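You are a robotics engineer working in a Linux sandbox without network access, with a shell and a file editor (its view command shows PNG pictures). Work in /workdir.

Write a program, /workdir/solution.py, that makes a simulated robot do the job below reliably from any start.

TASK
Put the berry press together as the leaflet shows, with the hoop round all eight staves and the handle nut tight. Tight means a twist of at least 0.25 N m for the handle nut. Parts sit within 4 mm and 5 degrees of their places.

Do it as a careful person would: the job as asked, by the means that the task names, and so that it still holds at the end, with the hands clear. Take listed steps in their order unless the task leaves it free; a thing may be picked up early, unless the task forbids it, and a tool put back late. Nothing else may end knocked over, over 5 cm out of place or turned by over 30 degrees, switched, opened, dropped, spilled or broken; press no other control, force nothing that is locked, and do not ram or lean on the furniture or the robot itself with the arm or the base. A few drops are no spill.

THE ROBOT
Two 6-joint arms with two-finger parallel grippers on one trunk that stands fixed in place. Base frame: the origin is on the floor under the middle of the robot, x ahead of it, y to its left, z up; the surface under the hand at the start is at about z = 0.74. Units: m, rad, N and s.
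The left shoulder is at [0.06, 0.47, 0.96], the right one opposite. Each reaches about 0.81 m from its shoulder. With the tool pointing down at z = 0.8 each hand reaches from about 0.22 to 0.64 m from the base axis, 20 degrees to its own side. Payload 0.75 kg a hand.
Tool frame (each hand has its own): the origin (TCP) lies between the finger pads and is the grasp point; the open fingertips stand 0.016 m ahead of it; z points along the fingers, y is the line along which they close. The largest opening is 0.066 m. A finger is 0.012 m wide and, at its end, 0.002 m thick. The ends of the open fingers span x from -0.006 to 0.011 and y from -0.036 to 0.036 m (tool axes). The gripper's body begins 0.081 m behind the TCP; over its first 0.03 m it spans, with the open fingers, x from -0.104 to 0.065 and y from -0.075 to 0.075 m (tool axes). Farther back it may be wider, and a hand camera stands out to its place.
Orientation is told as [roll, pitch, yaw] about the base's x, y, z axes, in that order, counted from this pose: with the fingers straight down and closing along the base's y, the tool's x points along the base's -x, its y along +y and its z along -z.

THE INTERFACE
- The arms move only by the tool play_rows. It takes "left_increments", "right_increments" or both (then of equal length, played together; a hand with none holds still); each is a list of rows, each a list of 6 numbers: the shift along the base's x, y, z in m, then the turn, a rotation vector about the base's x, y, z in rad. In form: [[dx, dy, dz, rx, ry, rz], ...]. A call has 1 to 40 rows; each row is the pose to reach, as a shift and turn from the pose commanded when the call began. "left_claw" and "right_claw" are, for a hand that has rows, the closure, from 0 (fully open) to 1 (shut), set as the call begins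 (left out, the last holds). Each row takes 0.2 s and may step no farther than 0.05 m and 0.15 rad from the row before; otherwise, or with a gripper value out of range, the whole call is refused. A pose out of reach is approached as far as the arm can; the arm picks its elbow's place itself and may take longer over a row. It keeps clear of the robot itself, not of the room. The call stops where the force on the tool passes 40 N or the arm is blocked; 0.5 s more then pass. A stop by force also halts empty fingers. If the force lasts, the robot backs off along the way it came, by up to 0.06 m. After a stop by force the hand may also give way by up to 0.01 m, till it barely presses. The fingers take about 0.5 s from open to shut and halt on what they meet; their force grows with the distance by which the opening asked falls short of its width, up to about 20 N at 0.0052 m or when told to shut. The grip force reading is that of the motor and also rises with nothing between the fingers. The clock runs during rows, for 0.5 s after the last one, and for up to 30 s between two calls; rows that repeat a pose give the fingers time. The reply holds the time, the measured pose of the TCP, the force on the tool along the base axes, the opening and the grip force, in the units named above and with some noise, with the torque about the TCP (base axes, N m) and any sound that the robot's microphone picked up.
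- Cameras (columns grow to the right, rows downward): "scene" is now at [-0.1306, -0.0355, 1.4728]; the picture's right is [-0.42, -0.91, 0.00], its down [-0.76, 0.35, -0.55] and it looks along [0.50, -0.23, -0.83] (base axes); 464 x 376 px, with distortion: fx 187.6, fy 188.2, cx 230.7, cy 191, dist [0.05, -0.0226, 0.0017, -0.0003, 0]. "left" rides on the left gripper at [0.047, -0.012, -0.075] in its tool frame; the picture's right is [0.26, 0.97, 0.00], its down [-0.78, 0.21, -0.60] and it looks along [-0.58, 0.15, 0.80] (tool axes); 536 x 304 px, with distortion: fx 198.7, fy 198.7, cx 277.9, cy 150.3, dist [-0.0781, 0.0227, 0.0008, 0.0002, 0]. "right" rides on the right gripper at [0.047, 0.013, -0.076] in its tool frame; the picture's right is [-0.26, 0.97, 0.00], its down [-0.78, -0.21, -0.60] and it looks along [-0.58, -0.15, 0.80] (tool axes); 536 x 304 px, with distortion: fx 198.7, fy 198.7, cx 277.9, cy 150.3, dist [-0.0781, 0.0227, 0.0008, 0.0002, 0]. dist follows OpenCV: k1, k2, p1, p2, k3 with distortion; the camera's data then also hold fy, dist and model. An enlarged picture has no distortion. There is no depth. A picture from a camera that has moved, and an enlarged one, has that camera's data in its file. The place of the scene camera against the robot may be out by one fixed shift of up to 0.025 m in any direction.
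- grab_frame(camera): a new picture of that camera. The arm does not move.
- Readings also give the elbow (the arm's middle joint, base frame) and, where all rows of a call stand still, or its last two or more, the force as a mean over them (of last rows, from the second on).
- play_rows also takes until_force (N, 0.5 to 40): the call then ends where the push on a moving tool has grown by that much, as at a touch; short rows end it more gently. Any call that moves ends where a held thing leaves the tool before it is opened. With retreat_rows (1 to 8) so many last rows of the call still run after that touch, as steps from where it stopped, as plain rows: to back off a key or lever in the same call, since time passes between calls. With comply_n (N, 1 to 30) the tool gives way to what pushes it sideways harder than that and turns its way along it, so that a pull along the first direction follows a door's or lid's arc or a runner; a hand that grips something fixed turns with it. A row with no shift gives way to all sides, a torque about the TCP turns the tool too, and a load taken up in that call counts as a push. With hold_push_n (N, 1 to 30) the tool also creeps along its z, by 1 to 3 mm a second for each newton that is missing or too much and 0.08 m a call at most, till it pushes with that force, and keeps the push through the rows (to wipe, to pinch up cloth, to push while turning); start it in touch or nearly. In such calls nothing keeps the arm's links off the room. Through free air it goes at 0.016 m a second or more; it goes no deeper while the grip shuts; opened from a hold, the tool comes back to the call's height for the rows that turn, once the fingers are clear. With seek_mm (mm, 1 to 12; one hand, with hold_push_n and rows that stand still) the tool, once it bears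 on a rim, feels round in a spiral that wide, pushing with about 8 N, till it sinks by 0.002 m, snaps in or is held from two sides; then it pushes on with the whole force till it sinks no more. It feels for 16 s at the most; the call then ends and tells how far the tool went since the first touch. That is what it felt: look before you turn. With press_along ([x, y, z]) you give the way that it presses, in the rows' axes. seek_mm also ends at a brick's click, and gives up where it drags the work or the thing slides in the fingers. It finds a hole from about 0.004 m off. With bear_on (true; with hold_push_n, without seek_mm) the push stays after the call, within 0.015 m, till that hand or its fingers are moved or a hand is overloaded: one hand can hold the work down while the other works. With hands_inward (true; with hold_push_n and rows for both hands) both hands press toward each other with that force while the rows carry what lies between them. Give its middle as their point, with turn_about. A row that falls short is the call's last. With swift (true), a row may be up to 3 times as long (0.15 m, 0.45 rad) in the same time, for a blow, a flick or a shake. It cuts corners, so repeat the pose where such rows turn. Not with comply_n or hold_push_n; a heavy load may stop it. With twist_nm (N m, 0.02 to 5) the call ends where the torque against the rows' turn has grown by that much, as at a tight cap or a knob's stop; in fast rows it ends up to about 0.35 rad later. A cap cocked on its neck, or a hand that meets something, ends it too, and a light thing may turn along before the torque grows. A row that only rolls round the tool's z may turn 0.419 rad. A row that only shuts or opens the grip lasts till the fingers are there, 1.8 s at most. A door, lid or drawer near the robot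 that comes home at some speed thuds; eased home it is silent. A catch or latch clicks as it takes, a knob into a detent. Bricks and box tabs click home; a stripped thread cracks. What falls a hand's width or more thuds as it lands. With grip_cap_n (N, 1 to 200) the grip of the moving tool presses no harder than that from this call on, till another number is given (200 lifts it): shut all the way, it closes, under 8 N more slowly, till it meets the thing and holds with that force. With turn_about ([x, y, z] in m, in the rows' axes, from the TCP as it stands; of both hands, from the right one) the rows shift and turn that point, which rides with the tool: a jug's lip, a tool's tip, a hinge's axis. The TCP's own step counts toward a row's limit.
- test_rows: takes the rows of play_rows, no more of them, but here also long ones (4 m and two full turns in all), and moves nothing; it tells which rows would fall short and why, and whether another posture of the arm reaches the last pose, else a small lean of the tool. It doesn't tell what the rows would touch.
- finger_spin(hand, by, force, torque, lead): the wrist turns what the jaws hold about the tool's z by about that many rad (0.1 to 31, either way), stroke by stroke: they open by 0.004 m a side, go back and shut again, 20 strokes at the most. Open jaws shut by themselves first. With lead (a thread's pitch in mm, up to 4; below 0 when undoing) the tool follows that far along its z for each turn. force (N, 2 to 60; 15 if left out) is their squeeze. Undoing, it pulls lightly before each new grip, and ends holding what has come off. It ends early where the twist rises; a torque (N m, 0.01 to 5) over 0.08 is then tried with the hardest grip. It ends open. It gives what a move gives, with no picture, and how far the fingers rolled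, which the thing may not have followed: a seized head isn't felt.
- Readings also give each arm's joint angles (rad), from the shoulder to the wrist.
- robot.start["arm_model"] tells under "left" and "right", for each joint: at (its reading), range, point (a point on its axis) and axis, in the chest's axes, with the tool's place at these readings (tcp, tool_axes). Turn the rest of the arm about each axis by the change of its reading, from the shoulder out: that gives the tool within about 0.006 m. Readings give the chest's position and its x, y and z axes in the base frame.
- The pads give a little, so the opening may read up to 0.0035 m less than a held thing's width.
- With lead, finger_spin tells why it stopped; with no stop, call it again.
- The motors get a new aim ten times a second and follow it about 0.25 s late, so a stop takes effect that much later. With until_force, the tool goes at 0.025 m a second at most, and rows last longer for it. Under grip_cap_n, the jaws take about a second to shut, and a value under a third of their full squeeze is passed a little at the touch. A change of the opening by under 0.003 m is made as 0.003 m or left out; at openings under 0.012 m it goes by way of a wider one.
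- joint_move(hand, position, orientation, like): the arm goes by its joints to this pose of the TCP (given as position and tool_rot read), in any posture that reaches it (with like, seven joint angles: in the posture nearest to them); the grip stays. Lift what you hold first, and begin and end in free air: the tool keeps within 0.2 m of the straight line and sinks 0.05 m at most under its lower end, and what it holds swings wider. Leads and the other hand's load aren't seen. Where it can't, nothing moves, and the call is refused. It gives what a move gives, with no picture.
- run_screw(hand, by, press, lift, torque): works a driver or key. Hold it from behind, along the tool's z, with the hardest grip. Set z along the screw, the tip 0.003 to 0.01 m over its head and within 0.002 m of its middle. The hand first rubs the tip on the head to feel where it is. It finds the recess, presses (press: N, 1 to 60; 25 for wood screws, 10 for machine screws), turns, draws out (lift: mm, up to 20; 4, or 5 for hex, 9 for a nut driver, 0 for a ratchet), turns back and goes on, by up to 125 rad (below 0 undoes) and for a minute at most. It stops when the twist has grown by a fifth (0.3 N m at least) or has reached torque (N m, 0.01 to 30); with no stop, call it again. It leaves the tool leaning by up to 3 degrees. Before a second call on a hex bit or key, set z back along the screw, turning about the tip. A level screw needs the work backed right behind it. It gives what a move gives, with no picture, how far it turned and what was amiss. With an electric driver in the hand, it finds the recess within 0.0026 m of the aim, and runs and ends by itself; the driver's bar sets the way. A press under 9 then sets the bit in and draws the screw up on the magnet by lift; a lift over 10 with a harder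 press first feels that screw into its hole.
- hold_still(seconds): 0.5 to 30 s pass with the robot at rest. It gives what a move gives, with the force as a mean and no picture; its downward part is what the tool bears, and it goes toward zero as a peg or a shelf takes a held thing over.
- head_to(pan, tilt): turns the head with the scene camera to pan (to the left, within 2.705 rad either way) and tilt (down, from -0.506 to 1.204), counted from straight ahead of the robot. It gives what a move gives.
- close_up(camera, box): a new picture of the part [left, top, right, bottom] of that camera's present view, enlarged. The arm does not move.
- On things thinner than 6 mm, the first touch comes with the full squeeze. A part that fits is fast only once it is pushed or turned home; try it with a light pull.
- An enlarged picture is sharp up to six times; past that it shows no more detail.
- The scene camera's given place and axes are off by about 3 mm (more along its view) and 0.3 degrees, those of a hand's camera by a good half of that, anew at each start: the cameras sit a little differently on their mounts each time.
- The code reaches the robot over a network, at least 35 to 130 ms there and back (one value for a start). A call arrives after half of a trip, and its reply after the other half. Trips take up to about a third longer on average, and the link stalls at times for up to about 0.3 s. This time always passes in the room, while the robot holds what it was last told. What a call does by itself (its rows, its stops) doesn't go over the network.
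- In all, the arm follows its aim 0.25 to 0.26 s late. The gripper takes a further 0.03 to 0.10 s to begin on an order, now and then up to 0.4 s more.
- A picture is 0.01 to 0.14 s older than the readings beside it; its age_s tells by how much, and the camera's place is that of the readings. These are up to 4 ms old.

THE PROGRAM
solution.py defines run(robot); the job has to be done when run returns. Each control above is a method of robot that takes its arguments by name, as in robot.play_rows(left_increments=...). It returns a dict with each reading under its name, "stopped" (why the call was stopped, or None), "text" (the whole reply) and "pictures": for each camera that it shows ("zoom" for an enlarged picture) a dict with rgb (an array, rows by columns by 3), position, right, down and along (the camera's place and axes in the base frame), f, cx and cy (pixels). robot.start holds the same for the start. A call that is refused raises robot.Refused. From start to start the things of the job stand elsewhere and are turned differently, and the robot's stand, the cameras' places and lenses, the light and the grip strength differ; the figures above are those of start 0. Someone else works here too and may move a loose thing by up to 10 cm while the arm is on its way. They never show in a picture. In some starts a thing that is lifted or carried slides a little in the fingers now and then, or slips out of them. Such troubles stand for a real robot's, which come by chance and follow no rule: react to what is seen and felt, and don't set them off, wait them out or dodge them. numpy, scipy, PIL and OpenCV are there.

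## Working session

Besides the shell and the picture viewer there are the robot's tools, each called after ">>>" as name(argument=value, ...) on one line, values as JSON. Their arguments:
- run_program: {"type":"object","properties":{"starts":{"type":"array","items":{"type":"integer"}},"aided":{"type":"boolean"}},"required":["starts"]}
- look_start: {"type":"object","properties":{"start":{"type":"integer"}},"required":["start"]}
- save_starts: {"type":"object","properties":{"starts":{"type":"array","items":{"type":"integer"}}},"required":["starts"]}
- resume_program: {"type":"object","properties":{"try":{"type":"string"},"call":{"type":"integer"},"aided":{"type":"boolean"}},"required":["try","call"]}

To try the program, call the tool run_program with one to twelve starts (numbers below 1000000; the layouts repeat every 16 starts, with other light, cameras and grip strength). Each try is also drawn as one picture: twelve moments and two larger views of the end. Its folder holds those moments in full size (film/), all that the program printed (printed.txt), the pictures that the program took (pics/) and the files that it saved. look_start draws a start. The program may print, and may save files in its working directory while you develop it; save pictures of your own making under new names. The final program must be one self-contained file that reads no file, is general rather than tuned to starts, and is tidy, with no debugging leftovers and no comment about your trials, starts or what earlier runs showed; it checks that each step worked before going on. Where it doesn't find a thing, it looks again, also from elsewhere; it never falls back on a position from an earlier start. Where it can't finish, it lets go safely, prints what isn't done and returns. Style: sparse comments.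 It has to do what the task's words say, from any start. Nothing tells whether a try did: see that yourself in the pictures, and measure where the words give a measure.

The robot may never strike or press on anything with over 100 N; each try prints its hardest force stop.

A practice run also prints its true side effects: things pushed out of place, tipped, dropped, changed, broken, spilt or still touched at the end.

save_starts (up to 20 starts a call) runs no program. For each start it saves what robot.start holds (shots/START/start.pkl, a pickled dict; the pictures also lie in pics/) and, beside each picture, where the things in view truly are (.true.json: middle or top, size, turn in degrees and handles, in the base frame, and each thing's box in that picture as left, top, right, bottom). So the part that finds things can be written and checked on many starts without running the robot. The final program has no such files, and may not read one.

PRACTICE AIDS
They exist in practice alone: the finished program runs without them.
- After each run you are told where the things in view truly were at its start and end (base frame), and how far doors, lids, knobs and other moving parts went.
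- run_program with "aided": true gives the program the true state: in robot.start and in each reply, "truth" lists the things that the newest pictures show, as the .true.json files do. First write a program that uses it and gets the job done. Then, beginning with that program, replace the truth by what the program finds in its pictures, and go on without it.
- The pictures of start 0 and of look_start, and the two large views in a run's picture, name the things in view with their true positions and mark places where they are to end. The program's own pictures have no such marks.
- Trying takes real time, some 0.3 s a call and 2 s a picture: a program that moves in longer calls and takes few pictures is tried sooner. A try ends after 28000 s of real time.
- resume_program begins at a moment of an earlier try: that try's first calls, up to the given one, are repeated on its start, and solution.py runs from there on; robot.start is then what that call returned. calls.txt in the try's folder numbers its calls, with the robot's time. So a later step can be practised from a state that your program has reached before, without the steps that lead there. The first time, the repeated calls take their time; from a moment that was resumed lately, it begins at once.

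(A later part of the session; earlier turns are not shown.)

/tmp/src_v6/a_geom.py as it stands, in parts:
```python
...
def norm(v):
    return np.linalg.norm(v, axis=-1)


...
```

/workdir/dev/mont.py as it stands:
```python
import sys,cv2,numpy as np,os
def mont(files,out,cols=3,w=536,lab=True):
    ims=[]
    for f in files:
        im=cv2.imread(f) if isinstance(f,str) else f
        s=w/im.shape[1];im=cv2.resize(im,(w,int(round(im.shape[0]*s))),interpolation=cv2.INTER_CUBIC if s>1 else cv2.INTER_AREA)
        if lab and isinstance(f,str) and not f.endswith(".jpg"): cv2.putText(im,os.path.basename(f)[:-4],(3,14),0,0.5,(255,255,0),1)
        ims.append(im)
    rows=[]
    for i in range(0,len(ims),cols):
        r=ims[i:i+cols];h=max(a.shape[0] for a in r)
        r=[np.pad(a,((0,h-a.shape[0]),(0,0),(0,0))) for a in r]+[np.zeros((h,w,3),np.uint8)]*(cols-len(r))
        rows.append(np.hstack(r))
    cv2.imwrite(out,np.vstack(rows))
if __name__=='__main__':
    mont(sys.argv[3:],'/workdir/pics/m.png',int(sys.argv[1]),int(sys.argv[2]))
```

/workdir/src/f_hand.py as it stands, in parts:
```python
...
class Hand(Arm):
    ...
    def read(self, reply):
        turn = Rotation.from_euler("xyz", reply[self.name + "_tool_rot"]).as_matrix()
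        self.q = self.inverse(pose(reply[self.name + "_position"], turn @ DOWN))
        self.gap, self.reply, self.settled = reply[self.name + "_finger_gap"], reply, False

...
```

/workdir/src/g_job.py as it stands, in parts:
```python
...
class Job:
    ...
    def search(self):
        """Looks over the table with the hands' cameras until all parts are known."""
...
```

```bash
cd /workdir/runs; python3 - <<'E'
import glob,re,collections,numpy as np
D=collections.defaultdict(list)
for d in sorted(glob.glob('029*')+glob.glob('034*')+glob.glob('035*')):
    L=open(d+'/log.txt').read().split('\n')
    for i,l in enumerate(L):
        m=re.search(r'  SITS (.*) (True|False) sup (\S+) seen (\d+) \[(.*?)\]',l)
        if m:
            x=np.linalg.norm([float(v) for v in m[5].split()]);D[m[1]].append((float(m[3]),int(m[4]),round(x,1)))
            if m[2]=='False': print(d,l[:90],[k[14:90] for k in L[i+1:i+6] if 'SITS' in k])
for k,v in D.items(): print(k,len(v),sorted(v)[:5],'maxshift',max(x[2] for x in v))
E
```

```text
029_start32  883.0 #711   SITS hoop False sup 0.07 seen 201 [ 1.4  1.8 -0.1] [-0.5 -0.5 -0.9] ['SITS(scene) hoop False sup 0.09 seen 264 [-0.4  0.3 -0.5] [-0.1  0.4 -0.4]']
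029_start34  977.2 #778   SITS spacer False sup 0.39 seen 80 [ 0.2  1.1 -0. ] [ 0.5 -0.2  0. ] ['SITS(scene) spacer True sup 0.49 seen 108 [-0.2  1.4 -0.5] [-0.6 -0.1  0. ]']
034_start48 1055.6 #815   SITS spacer False sup 0.24 seen 64 [-1.2 -1.   0.8] [-0.4  0.2  0.2] ['SITS(scene) spacer True sup 0.66 seen 103 [-0.6 -0.4 -0.5] [-0.4 -0.4  0. ]']
034_start49  974.0 #829   SITS spacer False sup 0.25 seen 83 [-0.5  0.3  0. ] [0.3 1.1 0. ] ['SITS(scene) spacer True sup 0.41 seen 108 [-0.   0.1 -0.1] [-0.2 -0.2  0. ]']
034_start51  885.7 #688   SITS spacer False sup 0.38 seen 82 [0.7 0.5 0.4] [-0.  -0.2  0. ] ['SITS(scene) spacer True sup 0.42 seen 109 [0.3 0.5 0.1] [-0.1 -0.5 -0. ]']
sleeve 14 [(0.83, 96, np.float64(2.9)), (0.88, 97, np.float64(3.1)), (0.9, 96, np.float64(3.2)), (0.91, 97, np.float64(2.7)), (0.92, 94, np.float64(1.4))] maxshift 3.2
stave 112 [(0.59, 79, np.float64(0.8)), (0.66, 103, np.float64(0.4)), (0.68, 125, np.float64(1.0)), (0.73, 98, np.float64(0.7)), (0.73, 120, np.float64(0.4))] maxshift 2.2
hoop 14 [(0.07, 201, np.float64(2.3)), (0.78, 227, np.float64(0.9)), (0.83, 175, np.float64(0.5)), (0.83, 189, np.float64(0.5)), (0.84, 201, np.float64(0.3))] maxshift 2.3
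pressing disc 13 [(0.75, 135, np.float64(0.9)), (0.76, 135, np.float64(0.5)), (0.81, 133, np.float64(0.1)), (0.82, 138, np.float64(0.8)), (0.84, 133, np.float64(0.4))] maxshift 1.2
spacer 26 [(0.24, 64, np.float64(1.8)), (0.25, 83, np.float64(0.6)), (0.38, 82, np.float64(0.9)), (0.39, 80, np.float64(1.1)), (0.42, 90, np.float64(0.5))] maxshift 1.8
thrust head 13 [(0.91, 126, np.float64(0.5)), (0.91, 128, np.float64(0.5)), (0.93, 124, np.float64(1.5)), (0.95, 128, np.float64(0.7)), (0.97, 124, np.float64(2.1))] maxshift 2.3
brass ring 12 [(0.62, 73, np.float64(1.5)), (0.71, 74, np.float64(0.9)), (0.72, 71, np.float64(0.4)), (0.73, 72, np.float64(0.8)), (0.74, 73, np.float64(0.4))] maxshift 1.8
handle nut 12 [(0.73, 153, np.float64(0.8)), (0.81, 155, np.float64(0.8)), (0.84, 149, np.float64(0.4)), (0.84, 153, np.float64(1.4)), (0.86, 160, np.float64(0.6))] maxshift 1.4
```

```bash
cd /workdir; python3 dev/mont.py 3 430 runs/034_start48/v0815_press.jpg runs/034_start48/v081[6-9]_press.jpg runs/034_start49/v0829_press.jpg runs/034_start49/v083[0-2]_press.jpg runs/034_start51/v0688_press.jpg runs/034_start51/v069[01]_press.jpg
```

```text
(no output)
```

View /workdir/pics/m.png

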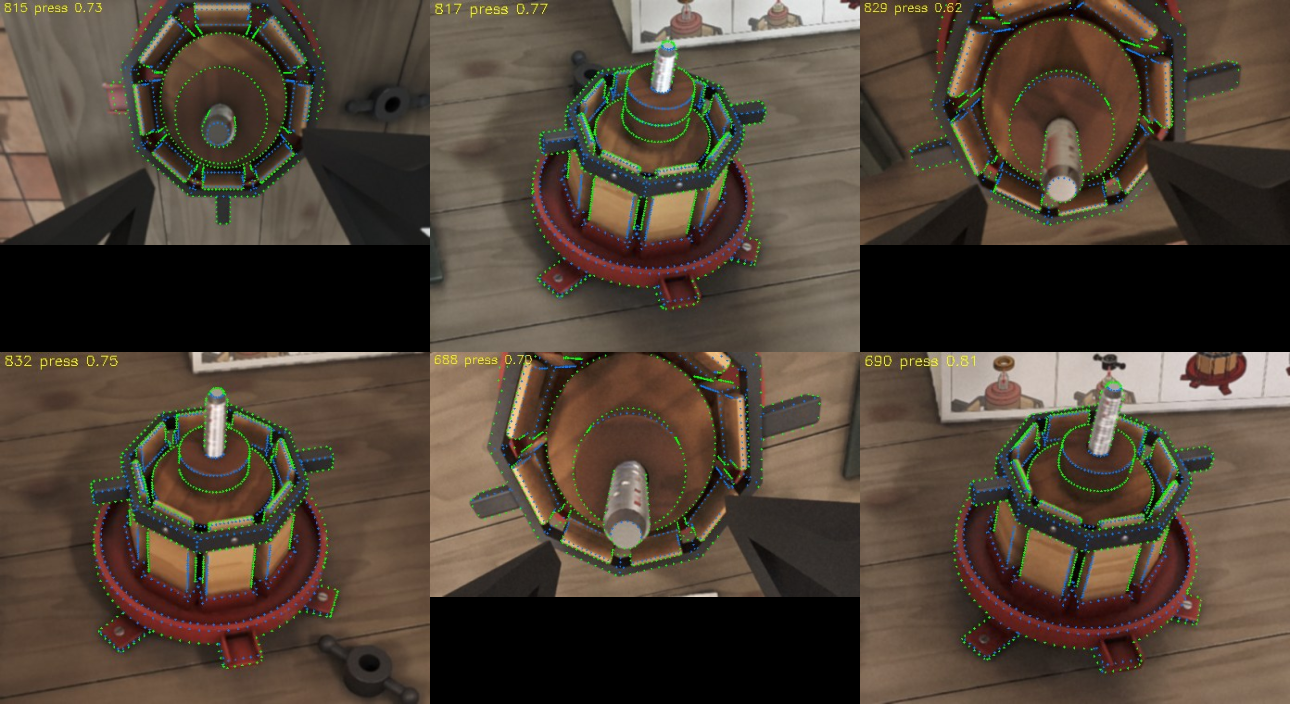

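```bash
cd /workdir; wc -l src/*.py dev/zdev.py; cat src/g_job.py
```

```text
   246 src/a_geom.py
   171 src/b_see.py
   164 src/c_find.py
   160 src/d_arm.py
   185 src/e_plan.py
   290 src/f_hand.py
   566 src/g_job.py
   166 dev/zdev.py
  1948 total


# ---------------------------------------------------------------- the job

FLOOR, POCKET_TOP, NUT_HOME, SCREW_TOP = 35.5, 55, 193.5, 210
PITCH, KNOBS = 2 * MM, np.array([40.5, 0, 14.3]) * MM
TIGHT = 0.85  # N m as read at the wrist, whose friction accounts for up to half of it
STACK = [(SLEEVE, 70), (DISC, 28), (SPACER, 18), (SPACER, 18), (HEAD, 16), (RING, 8)]
ROUND_SEARCH = [(0, 0), (0, 0), (3, 0), (-3, 0), (0, 3), (0, -3), (4, 4), (-4, 4), (-4, -4), (4, -4)]
SEARCH = {STAVE: [(0, 0), (0, 2), (0, -2), (2, 0), (-2, 0), (0, 4), (0, -4), (2, 2), (-2, -2), (2, -2), (-2, 2), (0, 0)]}
SLIPS = sorted(itertools.product((0, 5.5, -4, 11), (0, 5, -5, 11, -11, 18, -18, 27, -27)), key=np.linalg.norm)
ELBOW_ROOM = Kind("room for a hand", Shape([drum(90, 0, 1)], step=0.05))


def leaflet_steps(base):
    """The leaflet's steps, each a kind and its seats."""

    def seat(z, mouth, top, yaw=0, out=0):
        return Site(base @ spin(Z, yaw * DEG) @ pose(np.array([out, 0, z]) * MM), mouth=(mouth - z) * MM, entry=(top + 20 - z) * MM)

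    levels = FLOOR + np.cumsum([0] + [height for _, height in STACK[:-1]])
    stack = [(kind, [seat(z, SCREW_TOP, SCREW_TOP)]) for (kind, _), z in zip(STACK, levels)]
    staves = [(STAVE, [seat(FLOOR, POCKET_TOP, POCKET_TOP, yaw, 58) for yaw in yaws]) for yaws in ((90, 45, 0, 315), (135, 180, 225, 270))]
    hoop = (HOOP, [seat(FLOOR + 80, FLOOR + 100, SCREW_TOP, 90)])
    return stack[:1] + staves + [hoop] + stack[1:] + [(NUT, [seat(SCREW_TOP - 4, SCREW_TOP, SCREW_TOP)])]


class Job:
    def __init__(self, robot):
        self.robot, self.head = robot, Head(robot)
        self.hands = [Hand(robot, name) for name in ("left", "right")]
        self.press, self.fixed, self.loose, self.placed = [], [], [], []
        self.area, self.steps, self.doubts, self.setbacks = np.zeros((0, 2)), [], [], []
        self.early_moves, self.twists, self.tight = 6, 0, False

    @property
    def things(self):
        return self.press + self.fixed + self.placed + self.loose

    @property
    def limbs(self):
        return [limb for hand in self.hands for limb in hand.limbs]

    # ------------------------------------------------------------ moving

    def travel(self, hand, goal, opening=None):
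        self.park(*(other for other in self.hands if other is not hand))
        self.drive(hand, goal, opening)

    def drive(self, hand, goal, opening=None):
        carried = hand_points(max(hand.gap, opening or 0))
        if hand.held:
            carried = np.vstack([carried, apply(hand.held.T, hand.held.kind.shape.points[::2])])
        hand.follow(route(hand, hand.q, goal, carried, Terrain(self.things)), opening)

    def park(self, *hands):
        for hand in hands:
            if np.abs(hand.q - hand.park).max() > 0.1:
                self.drive(hand, hand.park)

    # ------------------------------------------------------------ looking

    def get_bearings(self):
        """Finds the base, the leaflet and the parts, then has each hand look at the base from all round."""
        self.park(*self.hands)
        for _ in range(3):
            view = self.head.overview(self.limbs)
            seen = find_base(view)
            if seen is not None:
                break
        else:
            raise Trouble("the press's base is not to be seen")
        base = pose(np.r_[seen[:2, 3], TABLE], rot(Z * heading(seen)))
        self.head.correction = base @ inv(seen)
        view.T = self.head.correction @ view.T
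        self.press = press_at(base)
        self.fixed = [thing for thing in [find_leaflet(view, base)] if thing]
        self.note(discover(view, (RACK, PEG) + PARTS, self.things))
        self.calibration = Calibration(self.hands, base)
        for hand in self.hands:
            self.calibrate(hand)
        self.press = press_at(self.calibration.base)
        self.steps = leaflet_steps(self.calibration.base)
        self.search()

    def calibrate(self, hand):
        base = self.press[0]
        options = lookouts(hand, base.centre + Z * 0.03, (0.22, 0.45), Terrain(self.things), TABLE + 0.2)
        visited, good = [hand.q], 0
        while good < 7:
            if len(visited) > 14 or not len(options):
                raise Trouble(f"the {hand.name} hand cannot make out the base")
            apart = norm((options[:, None] - np.array(visited)) * [2, 2, 1.5, 1.2, 1.2, 0.7]).min(1)
            visited.append(options[(apart * np.exp(-0.08 * norm(options - hand.q))).argmax()])
            self.travel(hand, visited[-1])
            hand.grip(0.066)
            view = hand.look(corners_of(self.press), 20 if good else 60)
            fit, start = sight_base(view, base.T, self.loose if good > 2 else [])
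            if fit and fit.support > 0.68 and fit.seen > 200:
                self.calibration.add(hand, view, fit, start)
                good += 1

    def note(self, found):
        self.fixed += [t for t in found if t.kind not in PARTS]
        self.loose += [t for t in found if t.kind in PARTS]
        corners = corners_of(self.loose + self.press)[:, :2]
        self.area = np.vstack([self.area, corners, corners * [0, 1] + [self.press[0].T[0, 3] - 0.205, 0]])

    def sighted(self, view, thing, reaches):
        return settle(view, thing, [t for t in self.things if t is not thing], reaches, prior([6, 6, 2], [0.5, 0.5, 10]))

    def refit(self, view, thing, reaches):
        """Updates a loose thing from a view that bears it out; gives what the view shows."""
        seen = self.sighted(view, thing, reaches)
        if seen.score > 0.55 and seen.shown > 0.3:
            thing.T, thing.rise = seen.T, seen.rise
        return seen

    def survey(self):
        """Forgets the loose parts that are no longer where they were, and finds them anew."""
        self.park(*self.hands)
        view = self.head.overview(self.limbs)
        for thing in list(self.loose):
            seen = self.sighted(view, thing, (3, 2, 1.3, 0.8))
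            if seen.shown > 0.4 and (seen.score < 0.55 or norm(offset(seen.T, thing.T) * [1, 1, 1, 0, 0, 0.03]) > 6 * MM):
                self.loose.remove(thing)
        self.note(discover(view, PARTS, self.things))
        self.search()

    def search(self):
        """Looks over the table with the hands' cameras until all parts are known."""
        for y, x in itertools.product((0.3, 0.05, -0.2, -0.5, -0.8), (0.33, 0.58)):
            if all(sum(t.kind is kind for t in self.things) >= kind.count for kind in PARTS):
                return
            hand, target = self.hands[y < 0], np.array([x, y, TABLE])
            options = lookouts(hand, target, (0.3, 0.45), Terrain(self.things), TABLE + 0.22)
            if len(options):
                steep = (hand.tool_at(options) @ hand.mount)[:, 2, 3] - 0.03 * norm(options - hand.q)
                self.travel(hand, options[steep.argmax()], 0.066)
                self.note(discover(hand.look(target + drum(0.2, 0, 0.08)), PARTS, self.things))

    def sight_press(self, view, others=()):
        """The correction that takes the press to where a view has it."""
        belief = prior(1.2, 0.3, view.T, self.press[0].centre)
        fit = Fit([view], self.press + self.placed, belief, (3, 2, 1.3, 0.8), others=self.loose + list(others))
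        return fit.motion if fit.support > 0.5 and fit.seen > 40 else np.eye(4)

    def local_fix(self, hand):
        return self.sight_press(hand.look(corners_of(self.press)), [hand.load] if hand.held else [])

    def scene_of_press(self, others=()):
        view = self.head.look(corners_of(self.press + list(others)), self.limbs)
        view.T = inv(self.sight_press(view, others)) @ view.T
        return view

    def see_load(self, hand, *views):
        """Sees how the part lies in the fingers, allowing for a slip only where the pictures demand it."""
        views = [hand.look(corners_of([hand.load]), 18), *views]
        load, pads = hand.load, hand.tool @ pose(TIP / 2)
        down = pads[:3, 1] * pads[2, 1] - Z

        def fitted(T, reaches, shift, turn):
            belief = prior([shift, 0.7, shift], [0.6, turn, 0.8], pads, apply(T, load.kind.shape.centre)[0])
            fit = Fit(views, [Thing(load.kind, T)], belief, reaches, others=self.press + self.placed)
            return (fit.support * fit.seen + 4) / (fit.seen + 8) * (fit.seen > 0), fit.motion @ T

        support, T = fitted(load.T, (2.5, 1.5, 1, 0.8), 1.2, 0.8)
        needed = support + 0.06
        for drop, turn in SLIPS:
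            if support > (0.87 if abs(drop) + abs(turn) < 7 else 0.8):
                break
            slipped = fitted(pose(down * drop * MM) @ pads @ spin(Y, turn * DEG) @ inv(pads) @ load.T, (4, 2.5, 1.5, 1, 0.8), 2, 3)
            if slipped[0] > needed:
                needed, (support, T) = slipped[0] + 0.01, slipped
        if support > 0.45:
            hand.held.T = inv(hand.tool) @ T
        return support

    def check_load(self, hand, *views):
        name = hand.held.kind.name
        if hand.gap < EMPTY:
            raise Trouble(f"the {name} slipped out of the fingers")
        if not hand.grasp.fits(hand.gap) or self.see_load(hand, *views) <= 0.45:
            raise Trouble(f"the {name} does not lie in the fingers as it should")

    def look_at_work(self, hand):
        """Checks the load over the press from two sides; gives the correction of the press's place for this hand."""
        local, view = self.local_fix(hand), self.scene_of_press([hand.load])
        view.T = local @ view.T
        self.check_load(hand, view)
        return local

    def sits(self, view, thing):
        """Whether a view leaves room for the belief that a fitted part is in its seat."""
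        others = [t for t in self.press + self.placed if t is not thing]
        fit = Fit([view], [thing], prior(1.5, 2), (3, 2, 1.3, 0.8), others=others)
        return fit.seen < 12 or fit.support > 0.4 and norm(fit.x[:3]) < 5 * MM

    def check_fitted(self, hand):
        """Sees that the part just let go has stayed in its seat."""
        thing, view = self.placed[-1], hand.look(corners_of(self.press + self.placed))
        view.T = inv(self.sight_press(view)) @ view.T
        if not self.sits(view, thing):
            self.park(hand)
            if not self.sits(self.scene_of_press(), thing):
                self.placed.pop()
                raise Trouble(f"the {thing.kind.name} did not stay in its seat")

    # ------------------------------------------------------------ picking and placing

    def pick(self, move):
        hand, grasp, thing, skew = move.arm, move.grasp, move.source.thing, move.source.skew
        turn = spin(Z, skew * DEG) @ move.turn
        on_part = turn @ grasp.T

        def opening():
            costs = room_to_take(hand, thing.T @ on_part, grasp, skew, Terrain([t for t in self.things if t is not thing]))
            if np.isinf(costs).all():
                raise Trouble(f"there is no room for the fingers at the {thing.kind.name}")
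            return grasp.wide(skew, list(SPARE)[costs.argmin()])

        self.travel(hand, hand.joints(backed(thing.T @ on_part, BACK[-1])), opening())
        hand.servo(backed(thing.T @ on_part, BACK[-1]), within=(3, 3, 3))
        view = hand.look(np.vstack([corners_of([thing]), thing.centre + circle(0.07, 0, 8)]))
        if self.refit(view, thing, (7, 5, 3, 2, 1.3, 0.8)).score < 0.55:
            self.loose.remove(thing)
            self.note(discover(view, PARTS, self.things))
            raise Trouble(f"the {thing.kind.name} is not where it was")
        for other in self.loose:
            if other is not thing and norm(other.centre - thing.centre) < 0.15:
                self.refit(view, other, (4, 2.5, 1.5, 1))
        near = backed(raised(thing.T, thing.rise) @ on_part, 0.025)
        hand.slide(near, opening=opening())
        hand.servo(near, within=(1.5, 1.5, 3))
        if self.refit(hand.look(corners_of([thing])), thing, (3, 2, 1.3, 0.8)).score < 0.3:
            raise Trouble(f"the {thing.kind.name} has been moved")
        T = raised(thing.T, thing.rise)
        hand.take(T @ on_part, grasp)
        self.loose.remove(thing)
        hand.held = Thing(thing.kind, grasp.closed_on(inv(hand.tool) @ T @ turn))
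        hand.slide(raised(hand.tool, move.source.entry))
        self.check_load(hand)

    def best_turn(self, hand, sites):
        """Of the poses that the load may have at these sites, the easiest one to give it as it lies in the fingers."""
        places = np.array([site.T for site in sites])[:, None] @ spin(Z, SYMMETRY.get(hand.held.kind, ROUND))
        tools, terrain = raised(places @ inv(hand.held.T), 3 * MM), terrain_at(sites[0], hand.held.kind, self.things)
        costs = reach_cost(hand, tools, sites[0].entry, 0.12) + [[site.cost] for site in sites]
        best, least = None, np.inf
        for k in zip(*np.unravel_index(np.argsort(costs, axis=None), costs.shape)):
            if costs[k] >= least:
                break
            if (cost := costs[k] + room_cost(hand, tools[k], hand.grasp.loose, terrain, 0.5)) < least:
                best, least = k, cost
        if best is None:
            raise Trouble(f"the {hand.held.kind.name} cannot be set down as it is held")
        return sites[best[0]], places[best]

    def carry(self, hand, site):
        """Brings the load over a site; gives the pose it is to have there, and that pose as this hand has it."""
        for _ in range(4):
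            place, held = self.best_turn(hand, [site])[1], hand.held.T
            self.travel(hand, hand.joints(raised(place @ inv(held), site.entry)))
            if site.rest is None:
                local = self.look_at_work(hand)
            else:
                local = np.eye(4)
                self.check_load(hand)
            if norm(offset(hand.held.T, held)[3:]) < 4 * DEG:
                return place, local @ place
        raise Trouble(f"the {hand.held.kind.name} keeps turning in the fingers")

    def put_down(self, hand, site):
        aim = self.carry(hand, site)[1] @ inv(hand.held.T)
        hand.slide(raised(aim, 0.011))
        hand.servo(raised(aim, 0.009), hand.foot, (2, 2, 2))
        if site.lands is not None:
            hand.servo(aim, hand.foot, (2, 2, 2))
        elif hand.lower(aim, 0.007, 5) > 7 * MM:
            raise Trouble("something is in the way on the table")
        self.leave(hand, site)

    def leave(self, hand, site):
        thing = hand.let_go(hand.grasp.wide())
        self.loose.append(laid(thing.kind, thing.T if site.lands is None else site.lands, site.rest))

    def insert(self, hand, site):
        """Tries the load at the mouth of its seat, a little to one side each time it is held up, then lowers it home.

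        A stave goes to the outer wall of its pocket, which leaves the hoop more of its shoulder to rest on."""
        kind = hand.held.kind
        outward = site.T[:3, 0] * 1.8 * MM * (kind is STAVE)
        for aside in SEARCH.get(kind, ROUND_SEARCH):
            seat, seen = self.carry(hand, site)
            aim = seen @ pose(np.r_[aside, 0] * MM) @ inv(hand.held.T)
            hand.slide(raised(aim, site.mouth + 0.005))
            hand.servo(raised(aim, site.mouth + 0.003), hand.foot, (0.7, 0.7, 1.8))
            if kind is NUT or hand.feel(raised(aim, site.mouth - 0.012), hand.foot, 6, 0.012, 1) < 4 * MM:
                if hand.lower(pose(outward) @ seen @ inv(hand.held.T), 0.004, 7) < (2.5 if kind is NUT else 4) * MM:
                    self.see_load(hand)
                    if (hand.load.T - seen)[2, 3] < 6 * MM:
                        hand.let_go()
                        return Thing(kind, pose(outward / 3) @ seat)
            hand.slide(raised(aim, site.entry))
        raise Trouble(f"the {kind.name} does not go in")

    def put_on_hoop(self, hand, site):
        """Lowers the hoop over the staves' tongues and lets it go once it is centred on their narrow shoulders."""
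        def sighted_aim():
            """The mean of the sightings since the hoop last moved in the fingers."""
            aims.append(self.look_at_work(hand) @ seat @ inv(hand.held.T))
            apart = offset(np.array(aims) @ hand.held.T, aims[-1] @ hand.held.T)
            alike = norm(apart * [1, 1, 0.7, 0.07, 0.07, 0.07]) < 2.5 * MM
            return nudged(aims[-1] @ hand.held.T, apart[alike].mean(0)) @ inv(hand.held.T)

        for _ in range(4):
            seat, seen = self.carry(hand, site)
            aims = [seen @ inv(hand.held.T)]
            hand.slide(raised(aims[0], site.mouth + 0.012))
            aim = sighted_aim()
            hand.servo(raised(aim, site.mouth + 0.004), hand.foot, (0.7, 0.7, 1.8))
            hand.slide(raised(aim, site.mouth - 0.003), 0.015)
            past_tongue = pose(seat[:3, 0] * 2 * MM) @ aim
            hand.servo(raised(past_tongue, site.mouth - 0.005), hand.foot, (0.8, 0.8, 1.5))
            if hand.feel(raised(past_tongue, 0.006), hand.foot, 7, 0.012, 1) < 3 * MM and hand.ease_down(sighted_aim()):
                hand.let_go(hand.grasp.width + 6 * MM)
                return Thing(HOOP, seat)
            hand.slide(raised(aim, site.entry))
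        raise Trouble("the hoop does not go over the staves")

    # ------------------------------------------------------------ the nut

    def find_nut(self):
        """The nut's pose on the screw, and how far it still has to go down."""
        self.park(*self.hands)
        self.placed = [t for t in self.placed if t.kind is not NUT]
        home = raised(self.press[0].T, NUT_HOME * MM)
        view, tries = self.scene_of_press([Thing(NUT, raised(home, 6 * MM))]), []
        for height, yaw in itertools.product((1, 6, 11), ROUND[:12]):
            T = raised(home, height * MM) @ spin(Z, yaw)
            fit = Fit([view], [Thing(NUT, T)], prior([0.4, 0.4, 5], [0.3, 0.3, 10]), (4, 2.5, 1.5, 1, 0.7), others=self.press + self.placed)
            tries.append((fit.support, fit.motion @ T))
        support, T = max(tries, key=lambda t: t[0])
        self.nut_support = support
        if support < 0.45:
            raise Trouble("the handle nut is not to be seen on the screw")
        gap = (T - home)[2, 3]
        self.placed.append(Thing(NUT, pose(home[:3, 3] + Z * gap, rot(Z * heading(T)))))
        return self.placed[-1].T, gap

    def crank(self, nut, angle):
        """Runs the nut down by pushing one of its knobs round with the shut fingertips."""
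        turned = np.r_[np.arange(0, angle + 75 * DEG, 10 * DEG), angle + 75 * DEG, angle + 55 * DEG]
        tips = (nut @ spin(Z, np.pi / 2 - turned) @ np.r_[KNOBS, 1])[:, :3] - np.outer(turned / (2 * np.pi) * PITCH, Z)
        terrain, options = Terrain(self.fixed), []
        for hand, lean, flip in itertools.product(self.hands, LEANS, (1, -1)):
            inward = unit((hand.shoulder - nut[:3, 3]) * [1, 1, 0])
            tools = pose(tips) @ backed(Grasp(0, np.cross(Z, inward), 0 * X, inward, lean, flip).T, -0.009)
            lap = tools[:36:3]
            options.append(((reach_cost(hand, lap, 0.04) + room_cost(hand, lap, 0, terrain)).max() + lean / 30, hand, tools))
        cost, hand, tools = min(options, key=lambda option: option[0])
        if not np.isfinite(cost):
            raise Trouble("the handle is out of reach")
        self.travel(hand, hand.joints(raised(tools[0], 0.045)), 0)
        hand.servo(raised(tools[0], 0.025), within=(2, 2, 3))
        hand.approach(tools[0])
        hand.follow(hand.joints(tools[1:]))
        hand.slide(raised(hand.tool, 0.04))

    def twist(self, nut):
        """Turns the nut by its hub as far as one grip allows; tells whether it came tight."""
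        turned = np.arange(57) * 6 * DEG
        helix = pose(np.outer(-turned / (2 * np.pi) * PITCH, Z)) @ spin(Z, -turned)
        terrain, options = Terrain(self.fixed), []
        for hand, grasp, half in itertools.product(self.hands, GRASPS[NUT], HALF):
            tools = nut @ spin(Z, half) @ helix @ grasp.T
            costs = reach_cost(hand, tools, 0.0)
            smooth = np.r_[True, np.abs(np.diff(hand.joints(tools), axis=0)).max(1) < 0.3]
            n = np.cumprod(smooth & (costs < 9)).sum()
            if n > 7 and np.isfinite(room_cost(hand, tools[:n:4], grasp.wide(), terrain)).all():
                options.append((costs[:n].mean() + grasp.cost - 2 * np.log(n), hand, grasp, tools[:n]))
        if not options:
            self.crank(nut, 45 * DEG)
            return False
        _, hand, grasp, tools = min(options, key=lambda option: option[0])
        self.travel(hand, hand.joints(backed(tools[0], BACK[-1])), grasp.wide())
        hand.slide(backed(tools[0], 0.025))
        tools = self.local_fix(hand) @ tools
        hand.servo(backed(tools[0], 0.025), within=(1.5, 1.5, 3))
        hand.take(tools[0], grasp)
        path, torque, gingerly = hand.joints(tools @ inv(tools[0]) @ hand.tool)[1:], 0.0, False
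        while len(path) and torque < TIGHT:
            if gingerly:
                hand.play(path[:1], pressing=True)
                path = path[1:]
            else:
                gingerly = hand.play(path[:12], twist_nm=0.3)
                path = path[norm(path - hand.q).argmin() + 1 if gingerly else 12:]
            torque = hand.reply[hand.name + "_torque"][2]
            gingerly = gingerly or torque > 0.35
        hand.let_go()
        return torque >= TIGHT

    def tighten(self):
        self.twists += 1
        nut, gap = self.find_nut()
        if gap > 1.5 * MM:
            self.crank(nut, (gap - 0.3 * MM) / PITCH * 2 * np.pi)
        else:
            self.tight = self.twist(nut)

    # ------------------------------------------------------------ deciding

    def difficulty(self, kind, sites, things):
        return plan(self.hands, kind, sites, sites, things)[0] / 2

    def built_before(self, kind):
        """The parts still to be fitted that may stand on the press by the time one of this kind has its turn."""
        last = max(k for k, step in enumerate(self.steps) if step[0] is kind)
        return [Thing(k, seat.T) for k, seats in self.steps[:last + (kind is STAVE)] for seat in seats]

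    def seats_for(self, kind):
        """The seats to fill next: the hardest one first, where its neighbours would get in the way."""
        seats = next(seats for k, seats in self.steps if k is kind and seats)
        if kind is NUT:
            return [Site(seats[0].T @ turn, mouth=seats[0].mouth, entry=seats[0].entry) for turn in spin(Z, ROUND[:12])]
        if len(seats) > 1:
            built = self.press + self.placed
            costs = [self.difficulty(kind, [seat], built + [Thing(kind, s.T) for s in seats if s is not seat]) for seat in seats]
            if max(costs) > 2.5:
                return [seats[np.argmax(costs)]]
        return list(seats)

    def best_move(self, candidates, seats, things):
        kind, sources = candidates[0].kind, [site for thing in candidates for site in sites_of(thing)]
        cost, move = plan(self.hands, kind, sources, seats, things, doubts=self.doubts)
        if cost > REGRASP + 1.5:
            spots = free_spots(kind, {0} | {t.rest for t in candidates if t.rest}, things, self.area, self.hands)
            cost, move = plan(self.hands, kind, sources, seats, things, spots, doubts=self.doubts)
        return cost, move

    def aside(self, thing, avoid=()):
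        """A move to a spot from which the thing can be fetched when its turn comes."""
        kind = thing.kind
        later = self.built_before(kind) + [Thing(ELBOW_ROOM, pose(t.centre * [1, 1, 0] + Z * TABLE)) for t in avoid]
        spots = free_spots(kind, {0, thing.rest or 0}, self.things + later, self.area, self.hands)
        if spots and any(k is kind and seats for k, seats in self.steps):
            seats = [Site(seat.T, entry=seat.entry) for k, seats in self.steps if k is kind for seat in seats] if kind is STAVE else self.seats_for(kind)
            return plan(self.hands, kind, sites_of(thing), seats, self.things, spots, later, self.doubts)[1]

    def clearing_move(self, candidates):
        """A move that takes away a part that keeps the hands from one of these."""
        def freed(pair):
            return self.difficulty(pair[0].kind, sites_of(pair[0]), [t for t in self.things if t is not pair[1]]), norm(pair[0].centre - pair[1].centre)

        pairs = [(t, o) for t in candidates for o in self.loose if o is not t and norm(o.centre - t.centre) < 0.2]
        for thing, other in sorted(pairs, key=freed)[:4]:
            move = self.aside(other, [thing])
            if move:
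                return move

    def early_move(self):
        """A move that fetches a part while the press does not yet bar the way to it."""
        for thing in self.loose:
            sites, fixed = sites_of(thing), self.press + self.fixed + self.placed
            later = self.difficulty(thing.kind, sites, fixed + self.built_before(thing.kind))
            if later > 6 and self.difficulty(thing.kind, sites, fixed) < later - 3:
                move = self.aside(thing) or self.clearing_move([thing])
                if move:
                    return move

    def next_move(self, kind):
        candidates, seats = [t for t in self.loose if t.kind is kind], self.seats_for(kind)
        if not candidates:
            raise Trouble(f"no {kind.name} is to be seen")
        if kind is HEAD and all(t.rest for t in candidates):
            spots = free_spots(kind, [0], self.things, self.area, self.hands)
            seats = on_edge(sorted(spots, key=lambda spot: norm(spot.T[:3, 3] - candidates[0].centre))[:12], 28 * MM)
        cost, move = self.best_move(candidates, seats, self.things)
        if cost > 16:
            clear = [t for t in self.things if t not in self.loose]
            if self.best_move(candidates, seats, clear)[0] < cost - 4:
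                move = self.clearing_move(candidates) or move
        if move is None:
            raise Trouble(f"no {kind.name} is within reach")
        move.cost = cost
        return move

    # ------------------------------------------------------------ going on

    def advance(self):
        """Makes the next move of the leaflet's first step that is not yet done."""
        if any(t.kind is NUT for t in self.loose):
            self.steps[-1] = leaflet_steps(self.press[0].T)[-1]
        kind, seats = next((step for step in self.steps if step[1]), (None, None))
        if kind is None:
            return self.tighten()
        move = self.early_move() if kind is STAVE and self.early_moves else None
        self.early_moves = self.early_moves - 1 if move else self.early_moves * (kind is not STAVE)
        move = move or self.next_move(kind)
        self.doubts.append((move.arm, move.grasp))
        self.pick(move)
        if move.target.rest is not None:
            self.put_down(move.arm, move.target)
        else:
            self.placed.append((self.put_on_hoop if kind is HOOP else self.insert)(move.arm, move.target))
            self.check_fitted(move.arm)
            seats.remove(move.target if move.target in seats else seats[0])
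            self.setbacks.clear()
        self.doubts.pop()

    def put_back(self, hand):
        """Sets the load down on a free spot by feel; just as it hangs, if it cannot be given a way to rest."""
        kind, hanging = hand.held.kind, pose(R=DOWN) @ hand.held.T
        spots = free_spots(kind, range(len(kind.rests)), self.things, self.area, [hand])
        if not spots:
            raise Trouble("there is no room on the table")
        height = TABLE + max(TIP[2], -apply(hanging, kind.shape.corners)[:, 2].min())
        spots += [Site(pose([*spot.T[:2, 3], height]) @ spin(Z, yaw) @ hanging, 0, cost=8) for yaw, spot in enumerate(spots)]
        for spot in spots:
            spot.cost += 1.5 * spot.rest + 4 * norm(spot.T[:3, 3] - self.press[0].centre)
        spot, place = self.best_turn(hand, spots)
        self.travel(hand, hand.joints(raised(place @ inv(hand.held.T), 0.04)))
        hand.lower(place @ inv(hand.held.T), 0.012, 5)
        self.leave(hand, spot)

    def free_hands(self):
        reply = self.robot.hold_still(seconds=0.5)
        for hand in self.hands:
            hand.read(reply)
            if hand.held and hand.gap > EMPTY:
                self.put_back(hand)
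            elif np.abs(hand.q - hand.park).max() > 0.1:
                hand.held = None
                hand.withdraw()
        self.park(*self.hands)

    def undone(self):
        if not self.steps:
            return ["nothing has been fitted"]
        return [f"{len(seats)} x {kind.name} not fitted" for kind, seats in self.steps if seats] + ["the handle nut is not tight"] * (not self.tight)


def run(robot):
    job, tidy = Job(robot), True
    for _ in range(90):
        if job.tight or job.twists > 15 or len(job.setbacks) > 9:
            break
        try:
            if not tidy:
                job.free_hands()
                if job.steps:
                    job.survey()
                tidy = True
            job.advance() if job.steps else job.get_bearings()
        except Exception as setback:
            job.setbacks.append(setback)
            tidy = False
    try:
        job.free_hands()
    except Exception as setback:
        print(f"The hands could not be taken clear: {setback}.")
    if job.undone():
        print(f"Not done: {'; '.join(job.undone())}." + "".join(f" Last setback: {s}." for s in job.setbacks[-1:]))
    else:
        print("The press is together and its handle nut is tight.")
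```

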